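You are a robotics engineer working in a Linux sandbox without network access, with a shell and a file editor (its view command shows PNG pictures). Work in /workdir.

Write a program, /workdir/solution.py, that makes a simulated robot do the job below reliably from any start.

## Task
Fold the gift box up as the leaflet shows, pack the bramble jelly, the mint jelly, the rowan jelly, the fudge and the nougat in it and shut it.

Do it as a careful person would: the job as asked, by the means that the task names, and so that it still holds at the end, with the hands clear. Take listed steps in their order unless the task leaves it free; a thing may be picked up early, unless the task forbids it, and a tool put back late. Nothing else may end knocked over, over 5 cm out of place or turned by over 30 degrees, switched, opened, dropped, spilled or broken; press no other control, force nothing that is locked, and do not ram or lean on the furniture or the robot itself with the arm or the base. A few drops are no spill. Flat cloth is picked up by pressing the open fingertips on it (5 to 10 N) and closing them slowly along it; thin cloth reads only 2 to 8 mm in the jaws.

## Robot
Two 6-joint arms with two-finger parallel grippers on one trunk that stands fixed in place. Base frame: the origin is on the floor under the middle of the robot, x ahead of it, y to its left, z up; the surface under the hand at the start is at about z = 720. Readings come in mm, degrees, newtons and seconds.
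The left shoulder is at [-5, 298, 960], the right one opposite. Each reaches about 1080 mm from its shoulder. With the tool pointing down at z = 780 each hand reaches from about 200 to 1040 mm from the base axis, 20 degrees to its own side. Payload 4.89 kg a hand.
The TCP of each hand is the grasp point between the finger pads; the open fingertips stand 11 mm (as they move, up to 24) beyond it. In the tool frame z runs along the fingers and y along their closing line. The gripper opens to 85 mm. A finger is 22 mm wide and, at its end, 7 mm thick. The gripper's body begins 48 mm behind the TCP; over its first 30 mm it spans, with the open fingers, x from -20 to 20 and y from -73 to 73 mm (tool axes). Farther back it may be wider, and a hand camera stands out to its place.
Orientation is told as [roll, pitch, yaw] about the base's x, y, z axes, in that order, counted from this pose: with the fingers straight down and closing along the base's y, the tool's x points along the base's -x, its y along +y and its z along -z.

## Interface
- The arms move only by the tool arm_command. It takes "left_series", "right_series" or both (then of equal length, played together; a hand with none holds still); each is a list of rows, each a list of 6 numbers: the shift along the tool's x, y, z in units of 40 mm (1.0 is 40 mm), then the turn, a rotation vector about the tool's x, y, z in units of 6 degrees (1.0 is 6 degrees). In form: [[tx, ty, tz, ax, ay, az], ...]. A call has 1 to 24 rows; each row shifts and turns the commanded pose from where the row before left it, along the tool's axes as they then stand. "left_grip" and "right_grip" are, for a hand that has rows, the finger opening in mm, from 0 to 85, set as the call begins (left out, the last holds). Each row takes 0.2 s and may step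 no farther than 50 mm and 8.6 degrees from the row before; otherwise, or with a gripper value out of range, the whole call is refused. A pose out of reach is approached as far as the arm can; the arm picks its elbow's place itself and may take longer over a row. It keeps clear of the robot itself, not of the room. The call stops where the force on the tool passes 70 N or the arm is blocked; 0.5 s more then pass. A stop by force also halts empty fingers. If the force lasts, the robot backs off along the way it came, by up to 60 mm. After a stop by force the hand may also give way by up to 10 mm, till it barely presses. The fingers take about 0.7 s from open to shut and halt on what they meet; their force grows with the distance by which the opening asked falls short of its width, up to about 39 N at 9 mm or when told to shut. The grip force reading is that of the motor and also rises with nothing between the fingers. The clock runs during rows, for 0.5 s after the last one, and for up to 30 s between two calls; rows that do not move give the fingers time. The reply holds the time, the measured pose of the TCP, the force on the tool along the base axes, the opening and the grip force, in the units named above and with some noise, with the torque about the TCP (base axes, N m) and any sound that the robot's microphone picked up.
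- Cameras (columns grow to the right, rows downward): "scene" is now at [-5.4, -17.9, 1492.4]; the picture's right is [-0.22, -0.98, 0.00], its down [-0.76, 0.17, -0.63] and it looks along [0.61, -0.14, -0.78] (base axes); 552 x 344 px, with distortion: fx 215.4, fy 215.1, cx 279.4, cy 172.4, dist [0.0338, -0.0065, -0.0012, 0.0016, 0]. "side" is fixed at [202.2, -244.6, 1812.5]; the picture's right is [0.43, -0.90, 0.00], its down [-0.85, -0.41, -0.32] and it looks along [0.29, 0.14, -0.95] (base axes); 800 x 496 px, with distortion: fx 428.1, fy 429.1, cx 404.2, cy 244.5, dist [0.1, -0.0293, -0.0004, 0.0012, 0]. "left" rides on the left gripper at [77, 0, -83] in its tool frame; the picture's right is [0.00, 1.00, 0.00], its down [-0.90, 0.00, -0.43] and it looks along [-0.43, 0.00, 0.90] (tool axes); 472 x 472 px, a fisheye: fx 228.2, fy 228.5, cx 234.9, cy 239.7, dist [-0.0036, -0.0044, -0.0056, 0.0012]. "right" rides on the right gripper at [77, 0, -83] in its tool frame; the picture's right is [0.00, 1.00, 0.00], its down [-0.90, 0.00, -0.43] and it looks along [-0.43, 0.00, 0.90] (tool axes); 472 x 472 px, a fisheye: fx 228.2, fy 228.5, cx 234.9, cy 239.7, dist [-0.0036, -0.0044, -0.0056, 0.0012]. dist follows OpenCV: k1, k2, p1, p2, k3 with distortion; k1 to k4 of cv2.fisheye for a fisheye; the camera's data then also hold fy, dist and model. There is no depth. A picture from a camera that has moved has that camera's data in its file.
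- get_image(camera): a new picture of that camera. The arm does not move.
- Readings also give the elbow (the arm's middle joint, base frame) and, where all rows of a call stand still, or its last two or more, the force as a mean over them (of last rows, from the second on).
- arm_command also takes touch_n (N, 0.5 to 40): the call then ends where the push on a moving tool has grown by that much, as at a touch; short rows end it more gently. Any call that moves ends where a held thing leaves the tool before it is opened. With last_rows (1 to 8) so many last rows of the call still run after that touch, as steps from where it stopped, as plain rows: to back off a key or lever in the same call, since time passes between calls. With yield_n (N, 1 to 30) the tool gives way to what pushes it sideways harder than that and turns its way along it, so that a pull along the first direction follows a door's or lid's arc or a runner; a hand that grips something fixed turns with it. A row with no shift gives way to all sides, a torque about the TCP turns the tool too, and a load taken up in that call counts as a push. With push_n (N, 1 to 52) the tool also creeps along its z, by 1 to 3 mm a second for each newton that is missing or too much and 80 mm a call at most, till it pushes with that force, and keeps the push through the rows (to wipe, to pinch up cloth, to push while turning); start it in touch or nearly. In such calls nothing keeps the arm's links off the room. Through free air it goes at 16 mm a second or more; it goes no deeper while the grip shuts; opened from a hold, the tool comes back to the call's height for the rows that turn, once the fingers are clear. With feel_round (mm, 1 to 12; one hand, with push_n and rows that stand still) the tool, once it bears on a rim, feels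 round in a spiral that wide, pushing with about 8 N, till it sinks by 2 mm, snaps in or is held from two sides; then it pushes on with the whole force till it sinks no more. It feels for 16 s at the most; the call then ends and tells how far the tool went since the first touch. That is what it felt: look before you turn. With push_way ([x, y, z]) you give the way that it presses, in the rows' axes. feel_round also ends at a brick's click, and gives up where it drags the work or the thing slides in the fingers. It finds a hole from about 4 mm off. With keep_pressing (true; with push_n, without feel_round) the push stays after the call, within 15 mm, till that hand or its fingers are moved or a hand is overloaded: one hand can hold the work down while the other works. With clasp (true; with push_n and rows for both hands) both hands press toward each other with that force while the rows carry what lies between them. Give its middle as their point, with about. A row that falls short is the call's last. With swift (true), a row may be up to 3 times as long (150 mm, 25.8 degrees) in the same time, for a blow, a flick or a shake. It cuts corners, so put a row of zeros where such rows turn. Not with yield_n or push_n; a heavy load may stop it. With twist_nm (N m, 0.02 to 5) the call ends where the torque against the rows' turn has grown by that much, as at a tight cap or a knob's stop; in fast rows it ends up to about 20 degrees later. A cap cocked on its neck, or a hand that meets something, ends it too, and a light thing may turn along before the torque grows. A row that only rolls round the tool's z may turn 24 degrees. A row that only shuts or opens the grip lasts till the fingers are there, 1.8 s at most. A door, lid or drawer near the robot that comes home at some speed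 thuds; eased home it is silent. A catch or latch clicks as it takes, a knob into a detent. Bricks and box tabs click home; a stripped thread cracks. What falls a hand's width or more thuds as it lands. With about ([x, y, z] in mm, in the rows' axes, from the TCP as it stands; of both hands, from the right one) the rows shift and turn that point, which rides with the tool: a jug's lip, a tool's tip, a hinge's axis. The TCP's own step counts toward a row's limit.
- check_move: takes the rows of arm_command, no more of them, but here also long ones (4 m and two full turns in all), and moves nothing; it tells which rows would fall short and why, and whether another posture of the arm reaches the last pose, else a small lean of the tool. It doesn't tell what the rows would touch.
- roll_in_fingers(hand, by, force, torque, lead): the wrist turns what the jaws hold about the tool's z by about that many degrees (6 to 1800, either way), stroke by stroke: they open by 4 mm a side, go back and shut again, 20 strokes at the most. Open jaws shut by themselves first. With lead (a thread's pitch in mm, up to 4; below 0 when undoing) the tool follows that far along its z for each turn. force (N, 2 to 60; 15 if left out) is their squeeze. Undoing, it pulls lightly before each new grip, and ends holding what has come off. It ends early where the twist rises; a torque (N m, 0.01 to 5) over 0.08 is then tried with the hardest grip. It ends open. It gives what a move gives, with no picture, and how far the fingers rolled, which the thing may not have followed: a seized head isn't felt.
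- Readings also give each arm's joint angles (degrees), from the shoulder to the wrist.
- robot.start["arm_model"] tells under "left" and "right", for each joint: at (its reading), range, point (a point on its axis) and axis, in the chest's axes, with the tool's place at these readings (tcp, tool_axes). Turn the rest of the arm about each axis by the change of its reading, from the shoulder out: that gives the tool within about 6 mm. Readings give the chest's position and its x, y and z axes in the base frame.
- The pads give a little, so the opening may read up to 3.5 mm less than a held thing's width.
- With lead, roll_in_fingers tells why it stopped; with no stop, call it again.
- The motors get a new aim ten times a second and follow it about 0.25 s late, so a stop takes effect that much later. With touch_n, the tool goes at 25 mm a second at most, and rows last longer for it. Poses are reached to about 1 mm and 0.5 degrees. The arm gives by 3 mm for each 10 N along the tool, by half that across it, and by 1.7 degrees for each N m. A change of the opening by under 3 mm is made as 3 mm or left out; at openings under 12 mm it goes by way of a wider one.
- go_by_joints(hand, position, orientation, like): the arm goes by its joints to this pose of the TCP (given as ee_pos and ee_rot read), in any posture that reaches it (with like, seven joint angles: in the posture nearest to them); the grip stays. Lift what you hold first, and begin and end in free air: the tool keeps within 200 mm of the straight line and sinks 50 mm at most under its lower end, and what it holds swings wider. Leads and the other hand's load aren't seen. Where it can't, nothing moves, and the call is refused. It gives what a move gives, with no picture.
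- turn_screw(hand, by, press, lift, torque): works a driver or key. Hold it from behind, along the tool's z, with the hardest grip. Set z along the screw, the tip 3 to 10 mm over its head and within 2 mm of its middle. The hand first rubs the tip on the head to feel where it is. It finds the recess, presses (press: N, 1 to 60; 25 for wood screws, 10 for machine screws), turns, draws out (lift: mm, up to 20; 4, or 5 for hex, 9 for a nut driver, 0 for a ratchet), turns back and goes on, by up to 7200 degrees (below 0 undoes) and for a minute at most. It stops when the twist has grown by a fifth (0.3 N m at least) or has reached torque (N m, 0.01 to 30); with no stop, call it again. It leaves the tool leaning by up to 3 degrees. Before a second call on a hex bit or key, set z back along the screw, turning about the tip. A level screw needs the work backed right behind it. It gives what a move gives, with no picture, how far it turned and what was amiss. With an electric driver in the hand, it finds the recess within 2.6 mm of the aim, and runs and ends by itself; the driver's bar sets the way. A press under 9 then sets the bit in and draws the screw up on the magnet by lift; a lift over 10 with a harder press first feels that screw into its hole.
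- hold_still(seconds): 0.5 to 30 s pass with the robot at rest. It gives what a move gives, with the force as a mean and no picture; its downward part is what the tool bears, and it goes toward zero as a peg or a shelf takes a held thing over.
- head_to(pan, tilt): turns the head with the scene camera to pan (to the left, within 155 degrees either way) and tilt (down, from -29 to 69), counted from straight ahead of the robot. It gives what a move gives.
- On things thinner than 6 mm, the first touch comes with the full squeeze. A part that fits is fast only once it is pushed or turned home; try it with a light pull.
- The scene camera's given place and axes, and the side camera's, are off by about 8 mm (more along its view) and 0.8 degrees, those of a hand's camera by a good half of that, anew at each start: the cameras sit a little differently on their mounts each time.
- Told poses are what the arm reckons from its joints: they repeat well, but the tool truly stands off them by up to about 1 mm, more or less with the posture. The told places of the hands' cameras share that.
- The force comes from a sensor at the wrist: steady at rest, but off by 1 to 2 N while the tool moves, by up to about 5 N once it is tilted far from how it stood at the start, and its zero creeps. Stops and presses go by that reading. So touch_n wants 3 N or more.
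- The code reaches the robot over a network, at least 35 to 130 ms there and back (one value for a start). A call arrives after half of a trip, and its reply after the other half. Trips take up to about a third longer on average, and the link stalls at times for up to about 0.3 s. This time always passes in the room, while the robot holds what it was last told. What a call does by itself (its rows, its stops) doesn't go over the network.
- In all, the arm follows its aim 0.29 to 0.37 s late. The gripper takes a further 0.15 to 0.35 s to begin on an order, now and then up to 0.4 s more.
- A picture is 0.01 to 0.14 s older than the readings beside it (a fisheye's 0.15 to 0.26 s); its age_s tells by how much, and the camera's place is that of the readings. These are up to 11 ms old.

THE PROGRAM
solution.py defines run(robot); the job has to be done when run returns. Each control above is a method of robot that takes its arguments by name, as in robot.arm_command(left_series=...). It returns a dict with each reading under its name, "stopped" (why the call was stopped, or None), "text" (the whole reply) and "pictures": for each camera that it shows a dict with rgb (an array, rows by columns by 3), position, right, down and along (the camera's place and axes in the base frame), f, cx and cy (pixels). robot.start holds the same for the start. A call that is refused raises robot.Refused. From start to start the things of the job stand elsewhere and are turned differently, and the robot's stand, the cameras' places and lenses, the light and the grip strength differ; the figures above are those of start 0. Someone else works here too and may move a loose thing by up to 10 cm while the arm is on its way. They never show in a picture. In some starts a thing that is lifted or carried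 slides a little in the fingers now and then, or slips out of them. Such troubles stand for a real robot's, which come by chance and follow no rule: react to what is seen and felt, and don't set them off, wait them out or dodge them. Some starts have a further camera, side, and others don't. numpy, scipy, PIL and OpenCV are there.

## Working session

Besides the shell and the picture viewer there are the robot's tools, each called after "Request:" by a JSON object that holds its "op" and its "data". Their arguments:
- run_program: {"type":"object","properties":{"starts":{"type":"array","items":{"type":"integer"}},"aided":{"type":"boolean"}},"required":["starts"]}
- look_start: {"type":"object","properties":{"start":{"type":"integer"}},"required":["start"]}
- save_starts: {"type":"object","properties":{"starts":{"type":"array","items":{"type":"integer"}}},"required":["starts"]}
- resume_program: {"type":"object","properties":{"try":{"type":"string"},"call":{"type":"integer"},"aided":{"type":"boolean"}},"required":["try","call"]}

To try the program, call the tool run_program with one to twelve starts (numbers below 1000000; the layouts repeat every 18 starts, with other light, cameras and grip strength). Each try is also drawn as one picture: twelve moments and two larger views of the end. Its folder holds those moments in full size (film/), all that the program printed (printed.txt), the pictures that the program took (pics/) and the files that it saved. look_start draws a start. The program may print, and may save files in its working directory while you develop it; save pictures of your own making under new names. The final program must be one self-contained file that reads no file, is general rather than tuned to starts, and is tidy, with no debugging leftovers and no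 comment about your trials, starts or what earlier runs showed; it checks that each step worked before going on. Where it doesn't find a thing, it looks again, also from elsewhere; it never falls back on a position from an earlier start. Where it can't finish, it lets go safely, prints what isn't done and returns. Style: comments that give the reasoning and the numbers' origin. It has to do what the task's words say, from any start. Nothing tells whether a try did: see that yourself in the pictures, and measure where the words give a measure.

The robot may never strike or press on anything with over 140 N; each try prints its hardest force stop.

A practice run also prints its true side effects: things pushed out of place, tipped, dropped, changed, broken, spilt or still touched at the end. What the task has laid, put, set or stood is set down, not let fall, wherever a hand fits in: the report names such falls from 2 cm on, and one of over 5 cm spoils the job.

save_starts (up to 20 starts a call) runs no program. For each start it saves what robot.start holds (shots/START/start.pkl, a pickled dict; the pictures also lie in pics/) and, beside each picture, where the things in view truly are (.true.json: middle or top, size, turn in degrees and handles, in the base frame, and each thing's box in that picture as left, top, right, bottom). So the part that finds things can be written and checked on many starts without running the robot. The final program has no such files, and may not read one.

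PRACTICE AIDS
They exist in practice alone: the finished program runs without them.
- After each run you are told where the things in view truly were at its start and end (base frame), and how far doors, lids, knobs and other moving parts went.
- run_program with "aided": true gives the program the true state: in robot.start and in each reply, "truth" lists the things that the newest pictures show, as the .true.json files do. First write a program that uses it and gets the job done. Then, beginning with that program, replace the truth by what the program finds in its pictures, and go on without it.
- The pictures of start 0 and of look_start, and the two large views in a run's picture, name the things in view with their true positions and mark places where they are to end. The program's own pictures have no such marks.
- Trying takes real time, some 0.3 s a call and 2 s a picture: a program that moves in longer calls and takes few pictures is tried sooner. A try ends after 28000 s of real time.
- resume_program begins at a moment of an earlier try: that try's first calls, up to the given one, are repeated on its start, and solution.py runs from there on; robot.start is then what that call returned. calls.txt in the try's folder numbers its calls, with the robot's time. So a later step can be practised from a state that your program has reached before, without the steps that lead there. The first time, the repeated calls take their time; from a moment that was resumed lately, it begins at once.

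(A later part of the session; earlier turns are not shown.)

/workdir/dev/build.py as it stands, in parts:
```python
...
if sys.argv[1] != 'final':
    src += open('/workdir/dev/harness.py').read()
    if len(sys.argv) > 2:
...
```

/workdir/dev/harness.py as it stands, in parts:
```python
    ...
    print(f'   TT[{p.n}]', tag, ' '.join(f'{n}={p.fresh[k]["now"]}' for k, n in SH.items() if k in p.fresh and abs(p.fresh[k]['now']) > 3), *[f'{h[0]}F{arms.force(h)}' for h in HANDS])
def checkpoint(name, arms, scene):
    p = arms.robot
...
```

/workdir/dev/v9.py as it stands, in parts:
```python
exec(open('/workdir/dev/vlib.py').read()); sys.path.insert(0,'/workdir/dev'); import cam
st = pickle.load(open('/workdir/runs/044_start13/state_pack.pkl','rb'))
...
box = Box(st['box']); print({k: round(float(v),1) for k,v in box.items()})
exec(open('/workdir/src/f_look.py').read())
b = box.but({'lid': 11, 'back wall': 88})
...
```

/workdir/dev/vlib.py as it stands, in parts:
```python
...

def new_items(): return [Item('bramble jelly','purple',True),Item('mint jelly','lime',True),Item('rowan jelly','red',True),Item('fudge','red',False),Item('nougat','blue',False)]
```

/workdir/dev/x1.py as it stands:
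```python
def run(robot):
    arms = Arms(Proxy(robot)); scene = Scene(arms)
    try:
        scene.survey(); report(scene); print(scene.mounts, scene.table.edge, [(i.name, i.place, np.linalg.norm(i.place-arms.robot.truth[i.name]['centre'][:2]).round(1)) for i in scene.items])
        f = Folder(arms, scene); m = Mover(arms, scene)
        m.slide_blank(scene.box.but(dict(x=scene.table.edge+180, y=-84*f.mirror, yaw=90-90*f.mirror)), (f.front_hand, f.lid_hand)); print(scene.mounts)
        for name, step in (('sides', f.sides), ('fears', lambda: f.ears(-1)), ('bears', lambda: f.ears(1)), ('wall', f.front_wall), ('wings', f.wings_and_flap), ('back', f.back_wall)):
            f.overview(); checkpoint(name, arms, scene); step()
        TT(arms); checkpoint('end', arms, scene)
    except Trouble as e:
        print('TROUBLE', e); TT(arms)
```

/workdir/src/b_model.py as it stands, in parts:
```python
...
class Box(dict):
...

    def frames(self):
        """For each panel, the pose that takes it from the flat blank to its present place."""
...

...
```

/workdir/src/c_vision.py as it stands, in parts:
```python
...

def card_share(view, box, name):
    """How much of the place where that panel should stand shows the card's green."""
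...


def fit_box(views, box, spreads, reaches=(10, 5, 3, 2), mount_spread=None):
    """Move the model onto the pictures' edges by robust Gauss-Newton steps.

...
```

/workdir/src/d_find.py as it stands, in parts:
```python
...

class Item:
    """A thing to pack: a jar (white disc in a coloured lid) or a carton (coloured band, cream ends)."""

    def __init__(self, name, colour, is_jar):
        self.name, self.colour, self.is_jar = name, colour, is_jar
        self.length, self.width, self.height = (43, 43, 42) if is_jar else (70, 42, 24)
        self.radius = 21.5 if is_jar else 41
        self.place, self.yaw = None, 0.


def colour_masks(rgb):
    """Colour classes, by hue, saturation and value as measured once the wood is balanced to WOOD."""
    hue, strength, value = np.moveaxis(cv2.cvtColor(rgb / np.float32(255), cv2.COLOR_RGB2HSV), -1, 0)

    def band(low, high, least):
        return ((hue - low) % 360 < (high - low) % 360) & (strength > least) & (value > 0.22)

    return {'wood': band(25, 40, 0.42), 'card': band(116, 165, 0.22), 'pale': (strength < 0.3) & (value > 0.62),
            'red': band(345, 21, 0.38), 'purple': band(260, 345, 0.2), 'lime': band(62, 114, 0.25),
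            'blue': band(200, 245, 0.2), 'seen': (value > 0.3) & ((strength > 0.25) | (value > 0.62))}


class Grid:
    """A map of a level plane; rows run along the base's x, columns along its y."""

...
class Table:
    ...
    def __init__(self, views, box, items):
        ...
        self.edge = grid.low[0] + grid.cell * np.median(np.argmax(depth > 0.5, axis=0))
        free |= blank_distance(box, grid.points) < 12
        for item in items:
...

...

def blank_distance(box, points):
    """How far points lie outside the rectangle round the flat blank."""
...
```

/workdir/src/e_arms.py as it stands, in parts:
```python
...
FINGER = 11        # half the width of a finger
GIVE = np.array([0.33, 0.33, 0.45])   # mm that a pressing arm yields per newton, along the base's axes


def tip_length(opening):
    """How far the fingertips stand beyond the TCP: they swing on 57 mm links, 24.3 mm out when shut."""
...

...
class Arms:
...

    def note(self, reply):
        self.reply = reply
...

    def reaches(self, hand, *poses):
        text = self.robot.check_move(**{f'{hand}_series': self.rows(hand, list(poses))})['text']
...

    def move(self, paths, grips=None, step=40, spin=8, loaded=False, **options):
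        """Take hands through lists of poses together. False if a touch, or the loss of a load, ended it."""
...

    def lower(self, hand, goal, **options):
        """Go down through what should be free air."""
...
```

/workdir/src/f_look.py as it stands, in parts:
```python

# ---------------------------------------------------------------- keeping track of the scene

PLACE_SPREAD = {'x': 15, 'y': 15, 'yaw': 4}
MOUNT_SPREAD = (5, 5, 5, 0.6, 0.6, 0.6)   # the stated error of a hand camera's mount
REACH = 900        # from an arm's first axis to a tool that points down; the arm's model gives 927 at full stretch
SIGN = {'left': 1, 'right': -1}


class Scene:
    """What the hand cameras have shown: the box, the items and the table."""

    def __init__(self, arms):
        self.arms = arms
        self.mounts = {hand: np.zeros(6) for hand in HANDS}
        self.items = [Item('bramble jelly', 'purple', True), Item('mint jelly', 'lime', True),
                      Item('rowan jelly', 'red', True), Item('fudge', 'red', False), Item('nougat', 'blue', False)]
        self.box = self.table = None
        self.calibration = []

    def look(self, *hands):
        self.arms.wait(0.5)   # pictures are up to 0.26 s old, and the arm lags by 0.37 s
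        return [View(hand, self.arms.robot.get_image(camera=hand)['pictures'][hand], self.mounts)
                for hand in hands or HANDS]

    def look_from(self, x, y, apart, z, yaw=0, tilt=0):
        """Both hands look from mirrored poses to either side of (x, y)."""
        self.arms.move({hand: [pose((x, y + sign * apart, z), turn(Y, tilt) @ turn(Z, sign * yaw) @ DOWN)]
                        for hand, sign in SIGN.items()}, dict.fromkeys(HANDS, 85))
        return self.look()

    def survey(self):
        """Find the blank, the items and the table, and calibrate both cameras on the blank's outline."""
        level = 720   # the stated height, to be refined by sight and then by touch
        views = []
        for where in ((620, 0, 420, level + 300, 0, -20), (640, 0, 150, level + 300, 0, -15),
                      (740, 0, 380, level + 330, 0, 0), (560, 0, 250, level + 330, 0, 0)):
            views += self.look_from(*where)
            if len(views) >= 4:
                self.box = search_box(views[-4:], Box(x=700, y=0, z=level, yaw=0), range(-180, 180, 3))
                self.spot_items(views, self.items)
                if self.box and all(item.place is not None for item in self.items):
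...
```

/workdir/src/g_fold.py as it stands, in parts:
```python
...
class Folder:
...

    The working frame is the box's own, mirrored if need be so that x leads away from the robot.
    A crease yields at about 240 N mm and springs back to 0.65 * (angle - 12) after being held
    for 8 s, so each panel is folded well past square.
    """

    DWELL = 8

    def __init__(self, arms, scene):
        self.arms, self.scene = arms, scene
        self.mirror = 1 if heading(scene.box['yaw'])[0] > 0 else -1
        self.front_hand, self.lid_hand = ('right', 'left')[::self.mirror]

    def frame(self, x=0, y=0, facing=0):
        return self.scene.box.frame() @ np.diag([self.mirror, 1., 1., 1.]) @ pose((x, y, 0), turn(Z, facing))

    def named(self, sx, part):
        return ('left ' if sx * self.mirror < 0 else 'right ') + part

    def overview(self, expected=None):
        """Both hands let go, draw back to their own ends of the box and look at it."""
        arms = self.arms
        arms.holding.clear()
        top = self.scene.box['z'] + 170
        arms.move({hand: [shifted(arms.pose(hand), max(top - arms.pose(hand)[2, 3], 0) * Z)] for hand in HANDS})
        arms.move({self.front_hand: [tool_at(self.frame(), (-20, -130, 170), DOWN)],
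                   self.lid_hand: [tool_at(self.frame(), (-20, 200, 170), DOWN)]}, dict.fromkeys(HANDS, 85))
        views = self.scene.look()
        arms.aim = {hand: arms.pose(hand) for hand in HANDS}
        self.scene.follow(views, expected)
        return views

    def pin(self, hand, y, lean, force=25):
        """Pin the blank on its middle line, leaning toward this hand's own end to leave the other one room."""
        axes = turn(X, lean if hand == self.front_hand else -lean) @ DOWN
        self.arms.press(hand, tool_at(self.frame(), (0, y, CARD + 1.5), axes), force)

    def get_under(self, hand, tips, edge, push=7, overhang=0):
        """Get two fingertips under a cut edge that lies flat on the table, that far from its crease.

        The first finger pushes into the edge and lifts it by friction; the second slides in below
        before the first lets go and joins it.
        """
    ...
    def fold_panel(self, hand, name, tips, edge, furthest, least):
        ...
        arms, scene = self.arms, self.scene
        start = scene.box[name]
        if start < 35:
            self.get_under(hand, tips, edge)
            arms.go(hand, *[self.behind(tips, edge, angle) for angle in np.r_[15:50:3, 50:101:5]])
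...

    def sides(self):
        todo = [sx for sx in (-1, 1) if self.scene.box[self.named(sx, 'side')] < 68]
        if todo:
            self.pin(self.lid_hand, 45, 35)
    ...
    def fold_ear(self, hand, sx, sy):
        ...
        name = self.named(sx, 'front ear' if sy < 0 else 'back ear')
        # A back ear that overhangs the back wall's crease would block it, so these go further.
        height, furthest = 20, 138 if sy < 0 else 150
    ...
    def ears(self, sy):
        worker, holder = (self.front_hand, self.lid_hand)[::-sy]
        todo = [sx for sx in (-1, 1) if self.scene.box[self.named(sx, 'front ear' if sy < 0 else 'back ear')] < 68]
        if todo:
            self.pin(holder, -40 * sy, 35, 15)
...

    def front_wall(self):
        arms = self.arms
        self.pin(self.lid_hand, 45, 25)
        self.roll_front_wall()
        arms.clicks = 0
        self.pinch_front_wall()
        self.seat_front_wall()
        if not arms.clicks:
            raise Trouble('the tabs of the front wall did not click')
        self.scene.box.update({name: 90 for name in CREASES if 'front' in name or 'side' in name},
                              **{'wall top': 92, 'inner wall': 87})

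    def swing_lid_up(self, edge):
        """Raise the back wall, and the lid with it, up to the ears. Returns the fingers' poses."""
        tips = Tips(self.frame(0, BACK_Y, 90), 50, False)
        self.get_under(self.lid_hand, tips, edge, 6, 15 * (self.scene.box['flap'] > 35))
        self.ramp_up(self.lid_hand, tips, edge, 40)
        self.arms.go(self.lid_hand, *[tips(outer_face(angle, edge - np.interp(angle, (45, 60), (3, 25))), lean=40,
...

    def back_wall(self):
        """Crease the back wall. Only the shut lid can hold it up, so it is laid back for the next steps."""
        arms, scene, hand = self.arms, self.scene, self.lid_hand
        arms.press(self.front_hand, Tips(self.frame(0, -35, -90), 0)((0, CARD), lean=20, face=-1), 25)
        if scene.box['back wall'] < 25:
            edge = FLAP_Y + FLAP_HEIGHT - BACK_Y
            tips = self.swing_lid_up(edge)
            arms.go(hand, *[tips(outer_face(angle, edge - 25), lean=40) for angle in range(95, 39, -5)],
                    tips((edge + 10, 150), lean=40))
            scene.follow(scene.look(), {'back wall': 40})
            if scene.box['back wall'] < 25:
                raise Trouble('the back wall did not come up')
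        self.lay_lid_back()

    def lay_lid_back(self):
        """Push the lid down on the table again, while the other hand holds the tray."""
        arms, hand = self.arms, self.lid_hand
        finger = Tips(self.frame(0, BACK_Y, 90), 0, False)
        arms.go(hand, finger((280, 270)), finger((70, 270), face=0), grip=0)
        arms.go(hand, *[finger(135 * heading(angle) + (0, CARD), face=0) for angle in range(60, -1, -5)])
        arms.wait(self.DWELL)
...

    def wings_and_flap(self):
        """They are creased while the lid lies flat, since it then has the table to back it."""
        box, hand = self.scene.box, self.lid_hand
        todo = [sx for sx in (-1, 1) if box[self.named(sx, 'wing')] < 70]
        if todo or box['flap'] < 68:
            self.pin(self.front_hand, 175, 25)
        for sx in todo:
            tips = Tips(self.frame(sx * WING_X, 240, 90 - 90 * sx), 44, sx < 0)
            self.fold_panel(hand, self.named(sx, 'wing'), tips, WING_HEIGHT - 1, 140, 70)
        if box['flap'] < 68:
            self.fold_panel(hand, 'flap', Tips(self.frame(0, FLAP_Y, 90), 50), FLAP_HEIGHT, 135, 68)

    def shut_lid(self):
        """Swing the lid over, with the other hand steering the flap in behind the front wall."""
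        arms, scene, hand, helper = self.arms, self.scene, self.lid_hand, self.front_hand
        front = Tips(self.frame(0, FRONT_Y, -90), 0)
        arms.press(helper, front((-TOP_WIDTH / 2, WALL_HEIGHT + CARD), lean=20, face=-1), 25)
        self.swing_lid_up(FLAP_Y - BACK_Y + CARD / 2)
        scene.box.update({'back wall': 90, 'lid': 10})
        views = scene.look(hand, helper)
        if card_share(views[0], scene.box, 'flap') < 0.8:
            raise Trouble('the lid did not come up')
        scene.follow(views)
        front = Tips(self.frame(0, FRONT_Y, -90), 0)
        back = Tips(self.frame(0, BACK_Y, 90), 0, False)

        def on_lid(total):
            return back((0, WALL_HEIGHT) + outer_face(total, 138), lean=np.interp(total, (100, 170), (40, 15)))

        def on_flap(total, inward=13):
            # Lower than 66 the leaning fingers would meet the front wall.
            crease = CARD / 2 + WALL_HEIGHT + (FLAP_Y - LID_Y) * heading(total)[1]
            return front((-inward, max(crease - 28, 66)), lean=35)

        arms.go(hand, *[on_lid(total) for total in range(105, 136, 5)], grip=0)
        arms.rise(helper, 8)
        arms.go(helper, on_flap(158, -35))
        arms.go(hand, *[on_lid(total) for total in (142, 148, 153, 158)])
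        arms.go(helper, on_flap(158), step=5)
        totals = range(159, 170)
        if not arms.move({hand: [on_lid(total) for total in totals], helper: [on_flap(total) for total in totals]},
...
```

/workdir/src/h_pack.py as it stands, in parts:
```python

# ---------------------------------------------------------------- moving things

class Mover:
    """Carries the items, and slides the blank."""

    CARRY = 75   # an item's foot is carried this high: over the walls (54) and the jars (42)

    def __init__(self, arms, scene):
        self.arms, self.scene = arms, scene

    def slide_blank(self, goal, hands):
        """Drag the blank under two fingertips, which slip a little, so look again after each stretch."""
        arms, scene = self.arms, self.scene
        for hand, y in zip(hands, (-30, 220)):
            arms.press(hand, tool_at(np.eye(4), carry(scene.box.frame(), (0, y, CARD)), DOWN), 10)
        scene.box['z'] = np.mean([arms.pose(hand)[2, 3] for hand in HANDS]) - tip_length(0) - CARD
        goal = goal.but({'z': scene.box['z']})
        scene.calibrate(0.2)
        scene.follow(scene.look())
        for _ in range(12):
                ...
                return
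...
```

```bash
cd /workdir && python3 - <<'E'
def sub(p, a, b, n=1):
    s=open(p).read(); assert s.count(a)>=1, (p,a); open(p,'w').write(s.replace(a,b) if n==0 else s.replace(a,b,n))
def cut(p, a, b, new):
    s=open(p).read(); i=s.index(a); j=s.index(b,i) if b else len(s); open(p,'w').write(s[:i]+new+s[j:])
cut('src/c_vision.py','def card_share','def fit_box','''def match_silhouette(views, box, choices):
    """The box with that one of the changes whose panels cover the most green and the least else."""
    votes = [np.where(view.green > 0.12 * view.light, 1, -1 * (view.light > 70)) for view in views]
    rims = np.insert(EDGE_POINT, 2, CARD / 2, axis=1)

    def score(change):
        points, total = on_panels(box.but(change).frames(), EDGE_PANEL, rims), 0
        for view, vote in zip(views, votes):
            pixels, inside = view.pixels(points).round().astype(np.int32), np.zeros(vote.shape, np.uint8)
            for index in range(len(PANELS)):
                cv2.fillPoly(inside, [pixels[EDGE_PANEL == index]], 1)
            total += vote[inside > 0].sum()
        return total

    return box.but(max(choices, key=score))


''')
sub('src/b_model.py','''    def frames(self):''','''    def mirror(self):
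        """1 if the box's own x leads away from the robot, else -1."""
        return 1 if heading(self['yaw'])[0] > 0 else -1

    def working_frame(self):
        """The box's own frame, mirrored if need be so that x leads away from the robot."""
        return self.frame() @ np.diag([self.mirror(), 1., 1., 1.])

    def hands(self):
        """The hand at the front wall's end and the hand at the lid's end."""
        return ('right', 'left')[::self.mirror()]

    def toward(self, other, share):
        return self.but({key: self[key] + share * (wrap(other[key] - self[key]) if key == 'yaw' else
                                                   other[key] - self[key]) for key in ('x', 'y', 'yaw')})

    def distance(self, other):
        """How far the other box is shifted, and how far it is turned."""
        return math.hypot(other['x'] - self['x'], other['y'] - self['y']), abs(wrap(other['yaw'] - self['yaw']))

    def frames(self):''')
cut('src/d_find.py','class Item','def colour_masks','''class Item:
    """A thing to pack: a jar (white disc in a coloured lid) or a carton (coloured band, cream ends)."""

    def __init__(self, name, colour, is_jar, slot):
        self.name, self.colour, self.is_jar, self.slot = name, colour, is_jar, slot
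        self.length, self.width, self.height = (43, 43, 42) if is_jar else (70, 42, 24)
        self.radius = 21.5 if is_jar else 41
        self.place, self.yaw = None, 0.

    def outline(self):
        rim = np.array([heading(angle) for angle in range(0, 360, 15)])
        if not self.is_jar:
            rim /= np.abs(rim).max(axis=1, keepdims=True)
        return self.place + rim * (self.length / 2, self.width / 2) @ turn(Z, self.yaw)[:2, :2].T


def things_to_pack():
    """In the order asked. The slots, in the box's frame, leave room for fingers, wings and flap."""
    return [Item('bramble jelly', 'purple', True, (-57, 37)), Item('mint jelly', 'lime', True, (0, 37)),
            Item('rowan jelly', 'red', True, (57, 37)), Item('fudge', 'red', False, (-33, -29)),
            Item('nougat', 'blue', False, (33, -29))]


''')
sub('src/e_arms.py','''def tip_length''','''SIGN = {'left': 1, 'right': -1}
REACH = 895        # see stretch; the arm's model gives 927 when straight


def stretch(hand, points):
    """How far a wrist above these points is from the arm's first axis."""
    return np.linalg.norm(np.asarray(points)[..., :2] - (60, 420 * SIGN[hand]), axis=-1)


def tip_length''')
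sub('src/e_arms.py','''along the base's axes


SIGN''','''along the base's axes
SIGN''')
cut('src/e_arms.py','    def reaches','    def move','')
sub('src/e_arms.py','''    def lower(self''','''    def lift_both(self, level):
        """Both hands stop pressing and go straight up to that height, if they are below it."""
        self.holding.clear()
        self.move({hand: [shifted(self.pose(hand), max(level - self.pose(hand)[2, 3], 0) * Z)] for hand in HANDS})

    def lower(self''')
open('src/f_look.py','w').write('''

# ---------------------------------------------------------------- keeping track of the scene

PLACE_SPREAD = {'x': 15, 'y': 15, 'yaw': 4}
MOUNT_SPREAD = (5, 5, 5, 0.6, 0.6, 0.6)   # the stated error of a hand camera's mount


class Scene:
    """What the hand cameras have shown: the box, the items and the table."""

    def __init__(self, arms):
        self.arms = arms
        self.mounts = {hand: np.zeros(6) for hand in HANDS}
        self.items = things_to_pack()
        self.box = self.table = self.calibration = None

    def level(self):
        """The table's height: as stated at first, then by sight, then by touch."""
        return self.box['z'] if self.box else 720

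    def look(self, *hands):
        self.arms.wait(0.5)   # pictures are up to 0.26 s old, and the arm lags by 0.37 s
        return [View(hand, self.arms.robot.get_image(camera=hand)['pictures'][hand], self.mounts)
                for hand in hands or HANDS]

    def look_from(self, x, y, apart, height, yaw=0, tilt=0):
        """Both hands look from mirrored poses to either side of (x, y)."""
        self.arms.move({hand: [pose((x, y + sign * apart, self.level() + height),
                                    turn(Y, tilt) @ turn(Z, sign * yaw) @ DOWN)]
                        for hand, sign in SIGN.items()}, dict.fromkeys(HANDS, 85))
        return self.look()

    def look_around(self):
        """Pairs of views from high over the table; the first two pairs together show all of it."""
        self.arms.lift_both(self.level() + 150)
        for where in ((620, 0, 420, 300, 0, -20), (640, 0, 150, 300, 0, -15), (740, 0, 380, 330), (560, 0, 250, 330)):
            yield self.look_from(*where)

    def survey(self):
        """Find the blank, the items and the table, and calibrate both cameras on the blank's outline."""
        views = []
        for pair in self.look_around():
            views += pair
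            if len(views) >= 4:
                self.box = search_box(views[-4:], Box(x=700, y=0, z=self.level(), yaw=0), range(-180, 180, 3))
                if len(self.spot(views, self.items)) == len(self.items) and self.box:
                    break
        if not self.box:
            raise Trouble('the blank is not in sight')
        # Turning and tilting the hands tells a shifted camera from a shifted blank.
        x, y = np.clip(carry(self.box.frame(), (0, 75, 0))[:2], (550, -60), (720, 60))
        near = []
        for dx, *where in ((-90, 150, 180, 0, -25), (0, 130, 160, -85, 0), (40, 130, 140, 0, 15),
                           (-20, 170, 160, 75, 0), (-30, 170, 210, 0, 0)):
            near += self.look_from(x + dx, y, *where)
        self.box = self.calibrate(near, self.box, 5)
        self.spot(views + near[-2:], self.items)
        self.table = Table(views + near, self.box, self.found())

    def calibrate(self, views, box, z_spread):
        box, support = fit_box(views, box, {**PLACE_SPREAD, 'z': z_spread}, (12, 8, 4, 3, 2, 2), MOUNT_SPREAD)
        if share(support) < 0.5:
            raise Trouble('the blank does not keep to its outline')
        self.calibration = views, Box(box)
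        return box

    def set_level(self, z):
        """A touch gives the table's height better than sight, and that improves the calibration."""
        views, box = self.calibration
        self.calibrate(views, box.but({'z': z}), 0.2)
        self.box['z'] = z

    def found(self):
        return [item for item in self.items if item.place is not None]

    def spot(self, views, items):
        """Bring the places of those items up to date that these views show, and return them."""
        seen = []
        for item in items:
            match = find_item(item, views, self.level() + CARD / 2)
            if match:
                _, item.place, item.yaw = match
                seen.append(item)
        return seen

    def seek(self, item):
        if not any(self.spot(views, [item]) for views in self.look_around()):
            item.place = None
            raise Trouble(f'the {item.name} is not in sight')

    def follow(self, views, expected=None):
        """Bring the box up to date. Creases given an expected angle are searched for; the rest barely move."""
        expected = expected or {}
        start = self.box.but(expected)
        spreads = {**PLACE_SPREAD, **{name: 3 for name in CREASES if start[name] > 3}, **dict.fromkeys(expected, 6)}
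        for lost in (False, True):
            box = lost and search_box(views, start, start['yaw'] + np.arange(-45, 46, 3)) or start
            box, _ = fit_box(views, box, PLACE_SPREAD, (10, 5))
            for name in expected:
                box = scan_crease(views, box, name, range(0, 125, 4))
            box, support = fit_box(views, box, spreads, (4, 3, 2))
            if share(support) > 0.4:
                self.box = box
                return support
        raise Trouble('the box does not look as it should')

    def follow_lid(self, views):
        """The same, when the lid may stand at any angle. Returns its angle from flat; 180 is shut."""
        self.box.update({'back wall': 45, 'lid': 45})
        for steps in (range(-45, 46, 9), range(-6, 7, 2)):
            wall, lid = self.box['back wall'], self.box['lid']
            self.box = match_silhouette(views, self.box, [
                {'back wall': np.clip(wall + a, 0, 90), 'lid': np.clip(lid + b, 0, 91)} for a in steps for b in steps])
        self.follow(views)
        return self.box['back wall'] + self.box['lid']


def share(support):
    seen, due = np.sum(list(support.values()), axis=0)
    return seen / max(due, 30)
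''')
open('src/g_move.py','w').write('''

# ---------------------------------------------------------------- moving things

class Grasp:
    """A way to hold an item: the tool's yaw, its lean away from the robot, and the span between the pads."""

    def __init__(self, item, yaw, lean, span):
        self.item, self.yaw, self.lean, self.span = item, yaw, lean, span

    def pose(self, place, floor_z, yaw=None):
        # With the tips this high over the item's foot, the fingers' knuckles stay above the walls.
        tips = 16 if self.item.is_jar else 5
        cos, sin = heading(self.lean)
        axes = turn(Z, self.yaw if yaw is None else yaw) @ turn(Y, -self.lean) @ DOWN
        return tool_at(np.eye(4), (*place, floor_z + tips + 12 * cos + FINGER * sin), axes,
                       (0, 0, tip_length(self.span) - 12))

    def fits_box(self):
        return self.lean == 0 and self.span == self.item.width


class Mover:
    """Carries the items, and slides the blank to where it can be folded."""

    CARRY = 80   # an item's foot is carried this high: well over the walls (54) and the jars (42)

    def __init__(self, arms, scene):
        self.arms, self.scene = arms, scene
        self.site = None
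        self.loaded = None   # the hand that holds an item

    def in_way(self, site, points):
        """How far points lie outside the ground that the blank sweeps, and that the hands need round it."""
        box = self.scene.box
        swept = [blank_distance(box.toward(site, share), points) - 8 for share in (0.25, 0.5, 0.75)]
        return np.min([blank_distance(site, points) - 42, *swept], axis=0)

    def blockers(self, site):
        return [item for item in self.scene.found() if self.in_way(site, item.outline()).min() < 0]

    def choose_site(self):
        """Square to the table's edge, clear of the furniture, and with every crease in reach."""
        box, table = self.scene.box, self.scene.table
        # The farthest places of the two wrists while they fold, in the working frame.
        wrists = ((169, -15, 0), (0, 110, 0)), ((156, 240, 0), (120, 110, 0))

        def cost(site):
            too_far = max(stretch(hand, carry(site.working_frame(), points)).max()
                          for hand, points in zip(site.hands(), wrists)) - REACH
            cramped = 70 - table.clearance(carry(site.frame(), np.insert(EDGE_POINT, 2, 0, axis=1))).min()
            overhang = 185 - (site['x'] - table.edge)   # a fingertip beside the blank reaches out to 180
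            return (12 * max(too_far, 0) + 8 * max(cramped, 0) + 6 * max(overhang, 0)
                    + 70 * len(self.blockers(site)) + 0.3 * box.distance(site)[0])

        return min((box.but({'x': table.edge + depth, 'y': along * box.mirror(), 'yaw': 90 - 90 * box.mirror()})
                    for depth in range(166, 290, 6) for along in range(-150, 11, 10)), key=cost)

    def make_room(self):
        """Get the blank to its site and the items out of its way. True if anything had to be moved."""
        first = self.site is None
        site = self.site or self.choose_site()
        blockers = self.blockers(site)
        for item in blockers:
            self.park(*self.pick(item), site)
        shift, spin = self.scene.box.distance(site)
        if first or shift > 25 or spin > 8:
            self.slide_blank(site, first)
            self.site = site
            return True
        return bool(blockers)

    def slide_blank(self, site, flat):
        """Drag the blank under two fingertips, which slip a little, so look again after each stretch."""
        arms, scene = self.arms, self.scene
        spots = dict(zip(site.hands(), ((-40, -30, CARD), (-40, 220, CARD))))
        for _ in range(2):
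            tops = {hand: pose(carry(scene.box.working_frame(), spot) + 130 * Z, DOWN) for hand, spot in spots.items()}
            arms.lift_both(scene.level() + 120)
            arms.move({hand: [top] for hand, top in tops.items()}, dict.fromkeys(HANDS, 85))
            scene.follow(scene.look())
        before = scene.box
        for hand, spot in spots.items():
            arms.press(hand, tool_at(np.eye(4), carry(before.working_frame(), spot), DOWN), 10)
        scene.follow(scene.look())
        if scene.box.distance(before)[0] > 25:
            raise Trouble('the blank has moved')
        if flat:
            scene.set_level(np.mean([arms.pose(hand)[2, 3] for hand in HANDS]) - tip_length(0) - CARD)
        for _ in range(12):
            shift, spin = scene.box.distance(site)
            if shift < 7 and spin < 1.5:
                return
            there = scene.box.toward(site, 1 / max(1, shift / 70, spin / 12))
            motion, paths = there.frame() @ np.linalg.inv(scene.box.frame()), {}
            for hand in HANDS:
                tip = arms.pose(hand)[:3, 3]
                way = carry(motion, tip) - tip
                # The arm must first bend by 2.5 mm to pull the blank along.
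                paths[hand] = [pose((*(tip + way + 2.5 * unit(way))[:2], arms.aim[hand][2, 3]), DOWN)]
            arms.move(paths, step=8)
            scene.box = there
            scene.follow(scene.look())
        raise Trouble('the blank does not slide')

    def floor(self, place):
        box = self.scene.box
        inside = np.abs(carry(np.linalg.inv(box.frame()), (*place, 0))[:2]) < (SIDE_X, BACK_Y)
        return box['z'] + CARD * inside.all()

    def choose_grasp(self, hand, item):
        """Upright if the arm reaches that far, and with the fingers clear of walls and neighbours."""
        scene = self.scene
        card = on_panels(scene.box.frames(), EDGE_PANEL, np.insert(EDGE_POINT, 2, 0, axis=1))
        obstacles = np.concatenate([card[card[:, 2] > scene.level() + 15, :2], [(0, 0)],
                                    *[other.outline() for other in scene.found() if other is not item]])
        ways = ([(yaw, item.width) for yaw in range(-90, 91, 15)] if item.is_jar else
                [(wrap(item.yaw, 180), item.width), (wrap(item.yaw + 90, 180), item.length)])

        def cost(grasp):
            tool = grasp.pose(item.place, scene.level())
            too_far = stretch(hand, tool[:3, 3] - 245 * tool[:3, 2]) - REACH   # the wrist is 245 behind the TCP
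            fingers = item.place + np.outer((-1, 1), tool[:2, 1]) * (grasp.span / 2 + 15)
            cramped = 35 - np.linalg.norm(obstacles[:, None] - fingers, axis=-1).min()
            return (10 * max(too_far, 0) + 3 * max(cramped, 0) + grasp.lean + 0.05 * abs(grasp.yaw)
                    + 20 * (not grasp.fits_box()))

        return min((Grasp(item, yaw, lean, span) for yaw, span in ways for lean in (0, 10, 18, 26, 34)), key=cost)

    def travel(self, hand, goal, **options):
        """Go to a pose at carrying height, keeping away from the back of the table, where tall things stand."""
        here = self.arms.aim[hand]
        here = shifted(here, max(min(goal[2, 3], self.scene.level() + 120) - here[2, 3], 0) * Z)
        back = self.scene.table.edge + 280
        corners = [shifted(end, -max(end[0, 3] - back, 0) * X) for end in (here, goal)]
        return self.arms.go(hand, here, *corners * (abs(goal[1, 3] - here[1, 3]) > 110), goal, **options)

    def pick(self, item):
        """Lift an item with the hand on its side. Returns the hand and the grasp."""
        arms, scene = self.arms, self.scene
        arms.lift_both(scene.level() + 105)
        if item.place is None:
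            scene.seek(item)
        hand, idle = HANDS if item.place[1] > 0 else HANDS[::-1]
        self.travel(idle, pose((scene.table.edge + 150, 400 * SIGN[idle], scene.level() + 280), DOWN), grip=85)
        for _ in range(4):
            before, grasp = item.place, self.choose_grasp(hand, item)
            self.travel(hand, grasp.pose(item.place, scene.level() + self.CARRY), grip=85)
            if not scene.spot(scene.look(hand), [item]):
                item.place = None
                raise Trouble(f'the {item.name} is no longer where it was')
            if np.linalg.norm(item.place - before) < 12:
                break
        grasp, floor = self.choose_grasp(hand, item), self.floor(item.place)
        arms.go(hand, grasp.pose(item.place, floor + item.height + 8), grip=min(grasp.span + 22, 85))
        arms.lower(hand, grasp.pose(item.place, floor))
        # Glass bears the full squeeze; a carton gets little more than the least that the jaws give.
        arms.grip(hand, grasp.span - (12 if item.is_jar else 3))
        arms.wait(0.5)
        self.check_hold(hand, grasp, True)
        self.loaded = hand
        self.check_hold(hand, grasp, arms.go(hand, grasp.pose(item.place, floor + 10),
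                                             grasp.pose(item.place, scene.level() + self.CARRY), step=15, loaded=True))
        return hand, grasp

    def check_hold(self, hand, grasp, unstopped):
        if not unstopped or abs(self.arms.opening(hand) - grasp.span) > 5 or self.arms.squeeze(hand) < 6:
            self.loaded = None
            raise Trouble(f'the {grasp.item.name} is not in the fingers')

    def set_down(self, hand, grasp, place, yaw):
        """Lower the item by touch, since it may have slid down in the fingers, and let go of it."""
        arms, item, floor = self.arms, grasp.item, self.floor(place)
        if arms.go(hand, grasp.pose(place, floor + 14, yaw), step=5, touch_n=5, loaded=True):
            arms.go(hand, grasp.pose(place, floor - 3, yaw), step=2, touch_n=4, loaded=True)
        self.check_hold(hand, grasp, True)
        if arms.pose(hand)[2, 3] > grasp.pose(place, floor + 20, yaw)[2, 3]:
            raise Trouble(f'the {item.name} met something on its way down')
        arms.grip(hand, grasp.span + 9)
        self.loaded, item.place = None, place
        arms.go(hand, grasp.pose(place, floor + self.CARRY, yaw), step=15)
        arms.grip(hand, 85)
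        if not self.scene.spot(self.scene.look(hand), [item]) or np.linalg.norm(item.place - place) > 12:
            raise Trouble(f'the {item.name} does not stand where it was put')

    def park(self, hand, grasp, site):
        """Stand the held item on the nearest free spot that an upright hand reaches."""
        scene, item = self.scene, grasp.item
        spots = scene.table.grid.points[::2, ::2].reshape(-1, 2)
        lacks = [130 - scene.table.clearance(spots), scene.table.edge + 70 - spots[:, 0],
                 stretch(hand, spots) - (REACH - 30), 100 - SIGN[hand] * spots[:, 1],
                 item.radius + 25 - self.in_way(site, spots),
                 *[item.radius + other.radius + 50 - np.linalg.norm(spots - other.place, axis=1)
                   for other in scene.found() if other is not item]]
        spot = spots[np.argmin(20 * np.maximum(lacks, 0).sum(axis=0) + np.linalg.norm(spots - item.place, axis=1))]
        self.check_hold(hand, grasp, self.travel(hand, grasp.pose(spot, scene.level() + self.CARRY), loaded=True))
        self.set_down(hand, grasp, spot, grasp.yaw)

    def slot(self, item):
        return carry(self.scene.box.working_frame(), (*item.slot, 0))[:2]

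    def pack(self, item):
        scene = self.scene
        hand, grasp = self.pick(item)
        if not grasp.fits_box():
            self.park(hand, grasp, scene.box)
            hand, grasp = self.pick(item)
        for _ in range(4):
            # The fingers stand where the row leaves room: before and behind a jar, beside a carton.
            place = self.slot(item)
            yaw = wrap(scene.box['yaw'], 180) + (0 if item.is_jar else math.copysign(90, grasp.yaw))
            self.check_hold(hand, grasp, self.travel(hand, grasp.pose(place, scene.level() + self.CARRY, yaw),
                                                     loaded=True))
            scene.follow(scene.look())
            if np.linalg.norm(self.slot(item) - place) < 2.5:
                break
        self.set_down(hand, grasp, place, yaw)

    def let_go(self):
        """After a trouble: stand a held item on whatever is below it, free the fingers and draw back."""
        arms, level = self.arms, self.scene.level()
        arms.holding.clear()
        arms.aim = {hand: arms.pose(hand) for hand in HANDS}
        hand, self.loaded = self.loaded, None
        if hand:
            arms.go(hand, shifted(arms.aim[hand], (level + 24 - arms.aim[hand][2, 3]) * Z), step=3, touch_n=4,
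                    loaded=True)
        arms.move({hand: [arms.aim[hand]] * 6 for hand in HANDS},
                  {hand: np.clip(arms.opening(hand) + 10, 30, 85) for hand in HANDS})
        arms.lift_both(level + 130)
''')
sub('src/e_arms.py','''    def note(self''','''    def squeeze(self, hand):
        return self.reply[f'{hand}_gripper_force']

    def note(self''')
import os; os.remove('src/h_pack.py'); os.rename('src/g_fold.py','src/h_fold.py')
p='src/h_fold.py'
cut(p,'''    The working frame is the box's own''','    def get_under','''    A crease yields at about 240 N mm and springs back to 0.65 * (angle - 12) after being held
    for 8 s, so each panel is folded well past square.
    """

    DWELL = 8

    def __init__(self, arms, scene, mover):
        self.arms, self.scene, self.mover = arms, scene, mover
        self.front_hand, self.lid_hand = scene.box.hands()
        self.begun = set()   # the creases and steps that have been tried

    def frame(self, x=0, y=0, facing=0):
        return self.scene.box.working_frame() @ pose((x, y, 0), turn(Z, facing))

    def named(self, sx, part):
        return ('left ' if sx * self.scene.box.mirror() < 0 else 'right ') + part

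    def overview(self, height=170):
        """Both hands let go, draw back to their own ends of the box and look at it."""
        self.arms.lift_both(self.scene.level() + height)
        self.arms.move({self.front_hand: [tool_at(self.frame(), (-20, -130, height), DOWN)],
                        self.lid_hand: [tool_at(self.frame(), (-20, 200, height), DOWN)]}, dict.fromkeys(HANDS, 85))
        return self.scene.look()

    def prepare(self, creases=()):
        """See where everything is now, and how those of these creases stand that were tried before."""
        scene, views = self.scene, self.overview()
        scene.follow(views, {name: scene.box[name] for name in creases if name in self.begun})
        scene.spot(views, scene.items)
        if self.mover.make_room():
            scene.follow(self.overview())

    def hold(self, hand, touching, force):
        """Hold the box down, and see that it has not been moved while the hand was on its way."""
        before = self.scene.box
        self.arms.press(hand, touching, force)
        self.scene.follow(self.scene.look())
        if np.any(np.array(self.scene.box.distance(before)) > (12, 6)):
            raise Trouble('the box has moved')

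    def pin(self, hand, y, lean, force=25):
        """Hold the blank on its middle line, leaning toward this hand's own end to leave the other one room."""
        axes = turn(X, lean if hand == self.front_hand else -lean) @ DOWN
        self.hold(hand, tool_at(self.frame(), (0, y, CARD + 1.5), axes), force)

''')
sub(p,'''        start = scene.box[name]
''','''        start = scene.box[name]
        self.begun.add(name)
''')
sub(p,'''    def sides(self):
''','''    def sides(self):
        self.prepare(('left side', 'right side'))
''')
sub(p,'''        # A back ear that overhangs''','''        self.begun.add(name)
        # A back ear that overhangs''')
sub(p,'''        todo = [sx for sx in (-1, 1) if self.scene.box[self.named(sx, 'front ear' if sy < 0 else 'back ear')] < 68]
''','''        names = {sx: self.named(sx, 'front ear' if sy < 0 else 'back ear') for sx in (-1, 1)}
        self.prepare(names.values())
        todo = [sx for sx, name in names.items() if self.scene.box[name] < 68]
''')
cut(p,'    def front_wall(self)','    def swing_lid_up','''    def front_wall(self):
        arms, scene = self.arms, self.scene
        self.prepare(('front wall', 'wall top', 'inner wall'))
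        if not arms.clicks:
            self.pin(self.lid_hand, 45, 25)
            self.begun.add('front wall')
            if 'inner wall' not in self.begun:
                self.roll_front_wall()
                self.begun.update(('wall top', 'inner wall'))
            self.pinch_front_wall()
            self.seat_front_wall()
        if not arms.clicks:
            raise Trouble('the tabs of the front wall did not click')
        scene.box.update({name: 90 for name in CREASES if 'front' in name or 'side' in name},
                         **{'wall top': 92, 'inner wall': 87})

''')
cut(p,'    def back_wall(self)','    def lay_lid_back','''    def back_wall(self):
        """Crease the back wall. Only the shut lid can hold it up, so it is laid back for the next steps."""
        arms, scene, hand = self.arms, self.scene, self.lid_hand
        if 'back wall' in self.begun:
            scene.follow_lid(self.overview(290))
        else:
            self.prepare()
        self.hold(self.front_hand, Tips(self.frame(0, -35, -90), 0)((0, CARD), lean=20, face=-1), 25)
        self.begun.add('back wall')
        if scene.box['back wall'] < 25:
            edge = FLAP_Y + FLAP_HEIGHT - BACK_Y
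            tips = self.swing_lid_up(edge)
            arms.go(hand, *[tips(outer_face(angle, edge - 25), lean=40) for angle in range(95, 39, -5)],
                    tips((edge + 10, 150), lean=40))
            scene.follow_lid(scene.look())
            if scene.box['back wall'] < 22:
                raise Trouble('the back wall did not come up')
        self.lay_lid_back()

''')
cut(p,'    def wings_and_flap(self)',None,'''    def wings_and_flap(self):
        """They are creased while the lid lies flat, since it then has the table to back it.

        Wings under 85 would land on the sides. The flap is left at about 80, since its spring
        against the front wall is what holds the lid shut.
        """
        self.prepare(('left wing', 'right wing', 'flap'))
        box, hand = self.scene.box, self.lid_hand
        todo = [sx for sx in (-1, 1) if box[self.named(sx, 'wing')] < 84]
        if todo or box['flap'] < 68:
            self.pin(self.front_hand, 175, 25)
        for sx in todo:
            tips = Tips(self.frame(sx * WING_X, 240, 90 - 90 * sx), 44, sx < 0)
            self.fold_panel(hand, self.named(sx, 'wing'), tips, WING_HEIGHT - 1, 158, 84)
        if box['flap'] < 68:
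            self.fold_panel(hand, 'flap', Tips(self.frame(0, FLAP_Y, 90), 50), FLAP_HEIGHT, 135, 68)

    def on_lid(self, total, wall=90):
        """Shut fingers on the lid's outer face, when lid and back wall together have turned by total."""
        finger = Tips(self.frame(0, BACK_Y, 90), 0, False)
        return finger(WALL_HEIGHT * heading(wall) + outer_face(total, 138), lean=np.interp(total, (100, 170), (40, 15)))

    def on_flap(self, total, inward=13):
        """Shut fingers on the flap's outer face, that far inside the front wall's crease."""
        crease = CARD / 2 + WALL_HEIGHT + (FLAP_Y - LID_Y) * heading(total)[1]
        # Lower than 66 the leaning fingers would meet the front wall.
        return Tips(self.frame(0, FRONT_Y, -90), 0)((-inward, max(crease - 28, 66)), lean=35)

    def stand_lid_up(self, total):
        """Bring the lid upright, with the other hand holding the front wall down."""
        arms, scene, hand = self.arms, self.scene, self.lid_hand
        front = Tips(self.frame(0, FRONT_Y, -90), 0)
        self.hold(self.front_hand, front((-TOP_WIDTH / 2, WALL_HEIGHT + CARD), lean=20, face=-1), 25)
        if total < 40:
            self.swing_lid_up(FLAP_Y - BACK_Y + CARD / 2)
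        else:
            wall = scene.box['back wall']
            behind = self.on_lid(total - 15, wall - 5)
            arms.go(hand, shifted(behind, 120 * Z), grip=0)
            arms.lower(hand, behind)
            arms.go(hand, *[self.on_lid(*angles) for angles in np.linspace((total - 15, wall - 5), (102, 90), 8)])
        if scene.follow_lid(scene.look()) < 85:
            raise Trouble('the lid did not come up')

    def tuck_flap(self):
        """Swing the lid over, with the other hand steering the flap in behind the front wall."""
        arms, hand, helper = self.arms, self.lid_hand, self.front_hand
        if not arms.go(hand, *[self.on_lid(total) for total in range(105, 136, 5)], grip=0):
            raise Trouble('the lid met something')
        arms.rise(helper, 8)
        arms.go(helper, self.on_flap(158, -35))
        arms.go(hand, *[self.on_lid(total) for total in (142, 148, 153, 158)])
        arms.go(helper, self.on_flap(158), step=5)
        totals = range(159, 170)
        if not arms.move({hand: [self.on_lid(total) for total in totals],
                          helper: [self.on_flap(total) for total in totals]}, touch_n=12):
            raise Trouble('the lid met something')
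        arms.go(helper, self.on_flap(169, -40))

    def shut_lid(self):
        arms, scene, hand = self.arms, self.scene, self.lid_hand
        total = scene.follow_lid(self.overview(290))
        if total < 160:
            self.stand_lid_up(total)
            self.tuck_flap()
        else:
            arms.go(hand, shifted(self.on_lid(160), 40 * Z), grip=0)
        arms.go(hand, *[self.on_lid(total) for total in np.arange(170, 184.1, 0.5)], touch_n=15)
        arms.wait(self.DWELL)
        arms.go(hand, shifted(arms.aim[hand], 25 * Z), step=2)
        scene.box.update({'left wing': 90, 'right wing': 90, 'flap': 90})
        if scene.follow_lid(self.overview()) < 176:
            raise Trouble('the lid does not stay shut')
''')
open('src/i_run.py','w').write('''

# ---------------------------------------------------------------- the job

def steps(arms, scene, mover):
    """The job in the leaflet's order, as (what, how). Each step first looks how far it has got."""
    yield 'find the blank', scene.survey
    yield 'lay the blank within reach', mover.make_room
    folder = Folder(arms, scene, mover)
    yield 'fold up the sides', folder.sides
    yield 'fold in the front ears', lambda: folder.ears(-1)
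    yield 'fold in the back ears', lambda: folder.ears(1)
    yield 'roll over the front wall', folder.front_wall
    yield 'fold up the back wall', folder.back_wall
    yield "fold up the lid's wings and flap", folder.wings_and_flap
    for item in scene.items:
        yield f'pack the {item.name}', lambda: mover.pack(item)
    yield 'shut the lid', folder.shut_lid
''')
open('dev/x1.py','w').write('''
def run(robot):
    global STATE
    if 'STATE' in globals(): arms, scene, mover, begun, at = restore(robot)
    else:
        arms = Arms(Proxy(robot)); scene = Scene(arms); mover = Mover(arms, scene); begun = set(); at = 0
    arms.begun = begun
    hook(arms, scene, mover)
    for i, (what, how) in enumerate(steps(arms, scene, mover)):
        if i < at: continue
        if i: checkpoint(i, arms, scene, mover, what)
        for attempt in range(TRIES):
            try:
                how(); break
            except (Trouble, robot.Refused) as e:
                print('TROUBLE', what, ':', e, [f'{f.name}:{f.lineno}' for f in traceback.extract_tb(e.__traceback__)][1:]); TT(arms)
                try: mover.let_go()
                except (Trouble, robot.Refused) as e: print('TROUBLE let go', e)
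        else:
            print('GIVE UP'); return
        if i == 0: print('mounts', *scene.mounts.values(), 'edge', scene.table.edge, [(t.name[:3], t.place if t.place is None else (t.place-arms.robot.truth[t.name]['centre'][:2]).round(1)) for t in scene.items if t.name in arms.robot.truth])
        if i == 1: print('site', mover.site['x'], mover.site['y'], 'mounts', *scene.mounts.values())
        if i >= STOP: break
    arms.wait(5); TT(arms, 'END')
''')
cut('dev/harness.py','def checkpoint','def spy','''TRIES, STOP = 3, 99
_init0 = Folder.__init__
def _init(s, arms, *a):
    _init0(s, arms, *a); s.begun = arms.begun
Folder.__init__ = _init
def hook(arms, scene, mover): pass
_ch0 = Mover.check_hold
def _ch(s, hand, grasp, ok):
    print(f'   hold[{s.arms.robot.n}] {grasp.item.name[:3]} y{grasp.yaw:.0f} l{grasp.lean} w={s.arms.opening(hand)} g={s.arms.squeeze(hand)} z={s.arms.pose(hand)[2,3]:.1f} F{s.arms.force(hand)}' + ('' if ok else ' STOPPED'))
    _ch0(s, hand, grasp, ok)
Mover.check_hold = _ch
_spot0 = Scene.spot
def _spot(s, views, items):
    seen = _spot0(s, views, items); p = s.arms.robot; out = []
    for i in items:
        t = p.fresh.get(i.name)
        if i in seen and t:
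            e = i.place - t['centre'][:2]
            if len(items) == 1 or np.abs(e).max() > 8: out.append(f'{i.name[:3]} at {i.place} err {e}' + ('' if i.is_jar else f' {wrap(i.yaw-t["yaw"],180):.0f}') + f' z{t["centre"][2]}')
        elif len(items) == 1 or i in seen: out.append(f'{i.name[:3]} {"seen at %s" % i.place if i in seen else "NOT SEEN"} truth {t}')
    if out: print(f'   spot[{p.n}]', *out)
    return seen
Scene.spot = _spot
def checkpoint(name, arms, scene, mover, what=''):
    p = arms.robot
    st = dict(n=p.n, aim=arms.aim, holding=arms.holding, clicks=arms.clicks, mounts=scene.mounts, box=dict(scene.box), items=[dict(i.__dict__) for i in scene.items], at=name,
              edge=scene.table.edge, room=np.minimum(scene.table.room, 255).astype(np.uint8), site=mover.site and dict(mover.site), begun=set(arms.begun))
    pickle.dump(st, open(f'state_{name}.pkl', 'wb')); print(f'== {name} {what}: call {p.n} t={p.t:.0f}')
def restore(robot):
    import zlib
    st = pickle.loads(zlib.decompress(base64.b64decode(STATE)))
    arms = Arms(Proxy(robot, st['n'])); arms.aim, arms.holding, arms.clicks = st['aim'], st['holding'], st['clicks']
    scene = Scene(arms); scene.mounts = st['mounts']; scene.box = Box(st['box'])
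    for i, d in zip(scene.items, st['items']): i.place, i.yaw = d['place'], d['yaw']
    scene.table = Table.__new__(Table); scene.table.grid = table_grid(4); scene.table.edge = st['edge']; scene.table.room = st['room'].astype(float)
    mover = Mover(arms, scene); mover.site = st['site'] and Box(st['site'])
    Scene.set_level = lambda s, z: s.box.update(z=z)
    return arms, scene, mover, st['begun'], st['at']

''')
sub('dev/vlib.py',"def new_items()","def _old()")
E
python3 dev/build.py x1 && python3 -m pyflakes solution.py 2>/dev/null | head; python3 - <<'E'
# offline check of the planner and the lid search
import sys,glob,pickle,time; sys.path.insert(0,'/workdir/dev'); import cam
exec(''.join(open(f).read() for f in sorted(glob.glob('/workdir/src/*.py'))))
st = pickle.load(open('/workdir/runs/044_start13/state_pack.pkl','rb'))
sc=Scene(None); sc.box=Box(st['box']); sc.mounts=st['mounts']
views=[View(h, cam.load('/workdir/runs/045_start13/pics/'+n), st['mounts']) for h,n in (('left','428_left'),('right','429_right'))]
t=time.time(); print(sc.follow_lid(views), sc.box['back wall'], sc.box['x'], sc.box['y'], time.time()-t)
sc.box=Box(st['box'])
for i,d in zip(sc.items,st['items']): i.place,i.yaw=d['place'],d['yaw']
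sc.table = Table.__new__(Table); sc.table.grid = table_grid(4); sc.table.edge = st['edge']; sc.table.room = st['room'].astype(float)
m=Mover(None,sc); t=time.time(); s=m.choose_site(); print(s['x'],s['y'],st['edge'],time.time()-t, m.blockers(s))
for i in sc.items: g=m.choose_grasp('left' if i.place[1]>0 else 'right', i); print(i.name,g.yaw,g.lean,g.span)
E
```

```text
100.47877954392176 90.71593371244803 706.479559652057 -89.91077757678701 0.30403995513916016
718.0 -80 528.0 0.28891444206237793 [<__main__.Item object at 0x7f61442d62c0>]
bramble jelly 0 0 43
mint jelly 0 0 43
rowan jelly 0 0 43
fudge 54.0 0 42
nougat 73.0 0 42
```

```bash
cd /workdir && cat > dev/ed.py <<'E'
def sub(p, a, b, n=1):
    p='/workdir/'+p; s=open(p).read(); assert s.count(a)>=1, (p,a); open(p,'w').write(s.replace(a,b) if n==0 else s.replace(a,b,n))
def cut(p, a, b, new):
    p='/workdir/'+p; s=open(p).read(); i=s.index(a); j=s.index(b,i) if b else len(s); open(p,'w').write(s[:i]+new+s[j:])
E
python3 - <<'E'
exec(open('/workdir/dev/ed.py').read())
cut('src/d_find.py','def blank_distance',None,'''class Ground:
    """An area in the box's frame, made of polygons."""

    def __init__(self, polygons):
        self.grid = grid = Grid((-300, -350), (300, 500), 2)
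        inside = np.any([in_polygon(grid.points.reshape(-1, 2), np.array(polygon)) for polygon in polygons], axis=0)
        self.distances = ndimage.distance_transform_edt(~inside.reshape(grid.points.shape[:2])) * grid.cell

    def distance(self, box, points):
        """How far points lie outside it, up to 100 or so."""
        return self.grid.read(self.distances, (points[..., :2] - (box['x'], box['y'])) @ turn(Z, box['yaw'])[:2, :2])


BLANK = Ground([panel.outline for panel in PANELS.values()])
# Where the fingers come down beside the sides, the wings, and the blank's two ends.
FINGER_ROOM = Ground([[(-x, y0), (x, y0), (x, y1), (-x, y1)]
                      for x, y0, y1 in ((185, -75, 45), (172, 180, 300), (60, -232, 385))])
''')
sub('src/d_find.py',"blank_distance(box, grid.points) < 12","BLANK.distance(box, grid.points) < 12")
cut('src/g_move.py','''        box = self.scene.box
        swept =''','    def blockers','''        swept = [BLANK.distance(self.scene.box.toward(site, share), points) for share in np.linspace(0.15, 1, 6)]
        return np.min([FINGER_ROOM.distance(site, points), *swept], axis=0) - 16

''')
E
python3 dev/build.py x1
```

```text
(no output)
```

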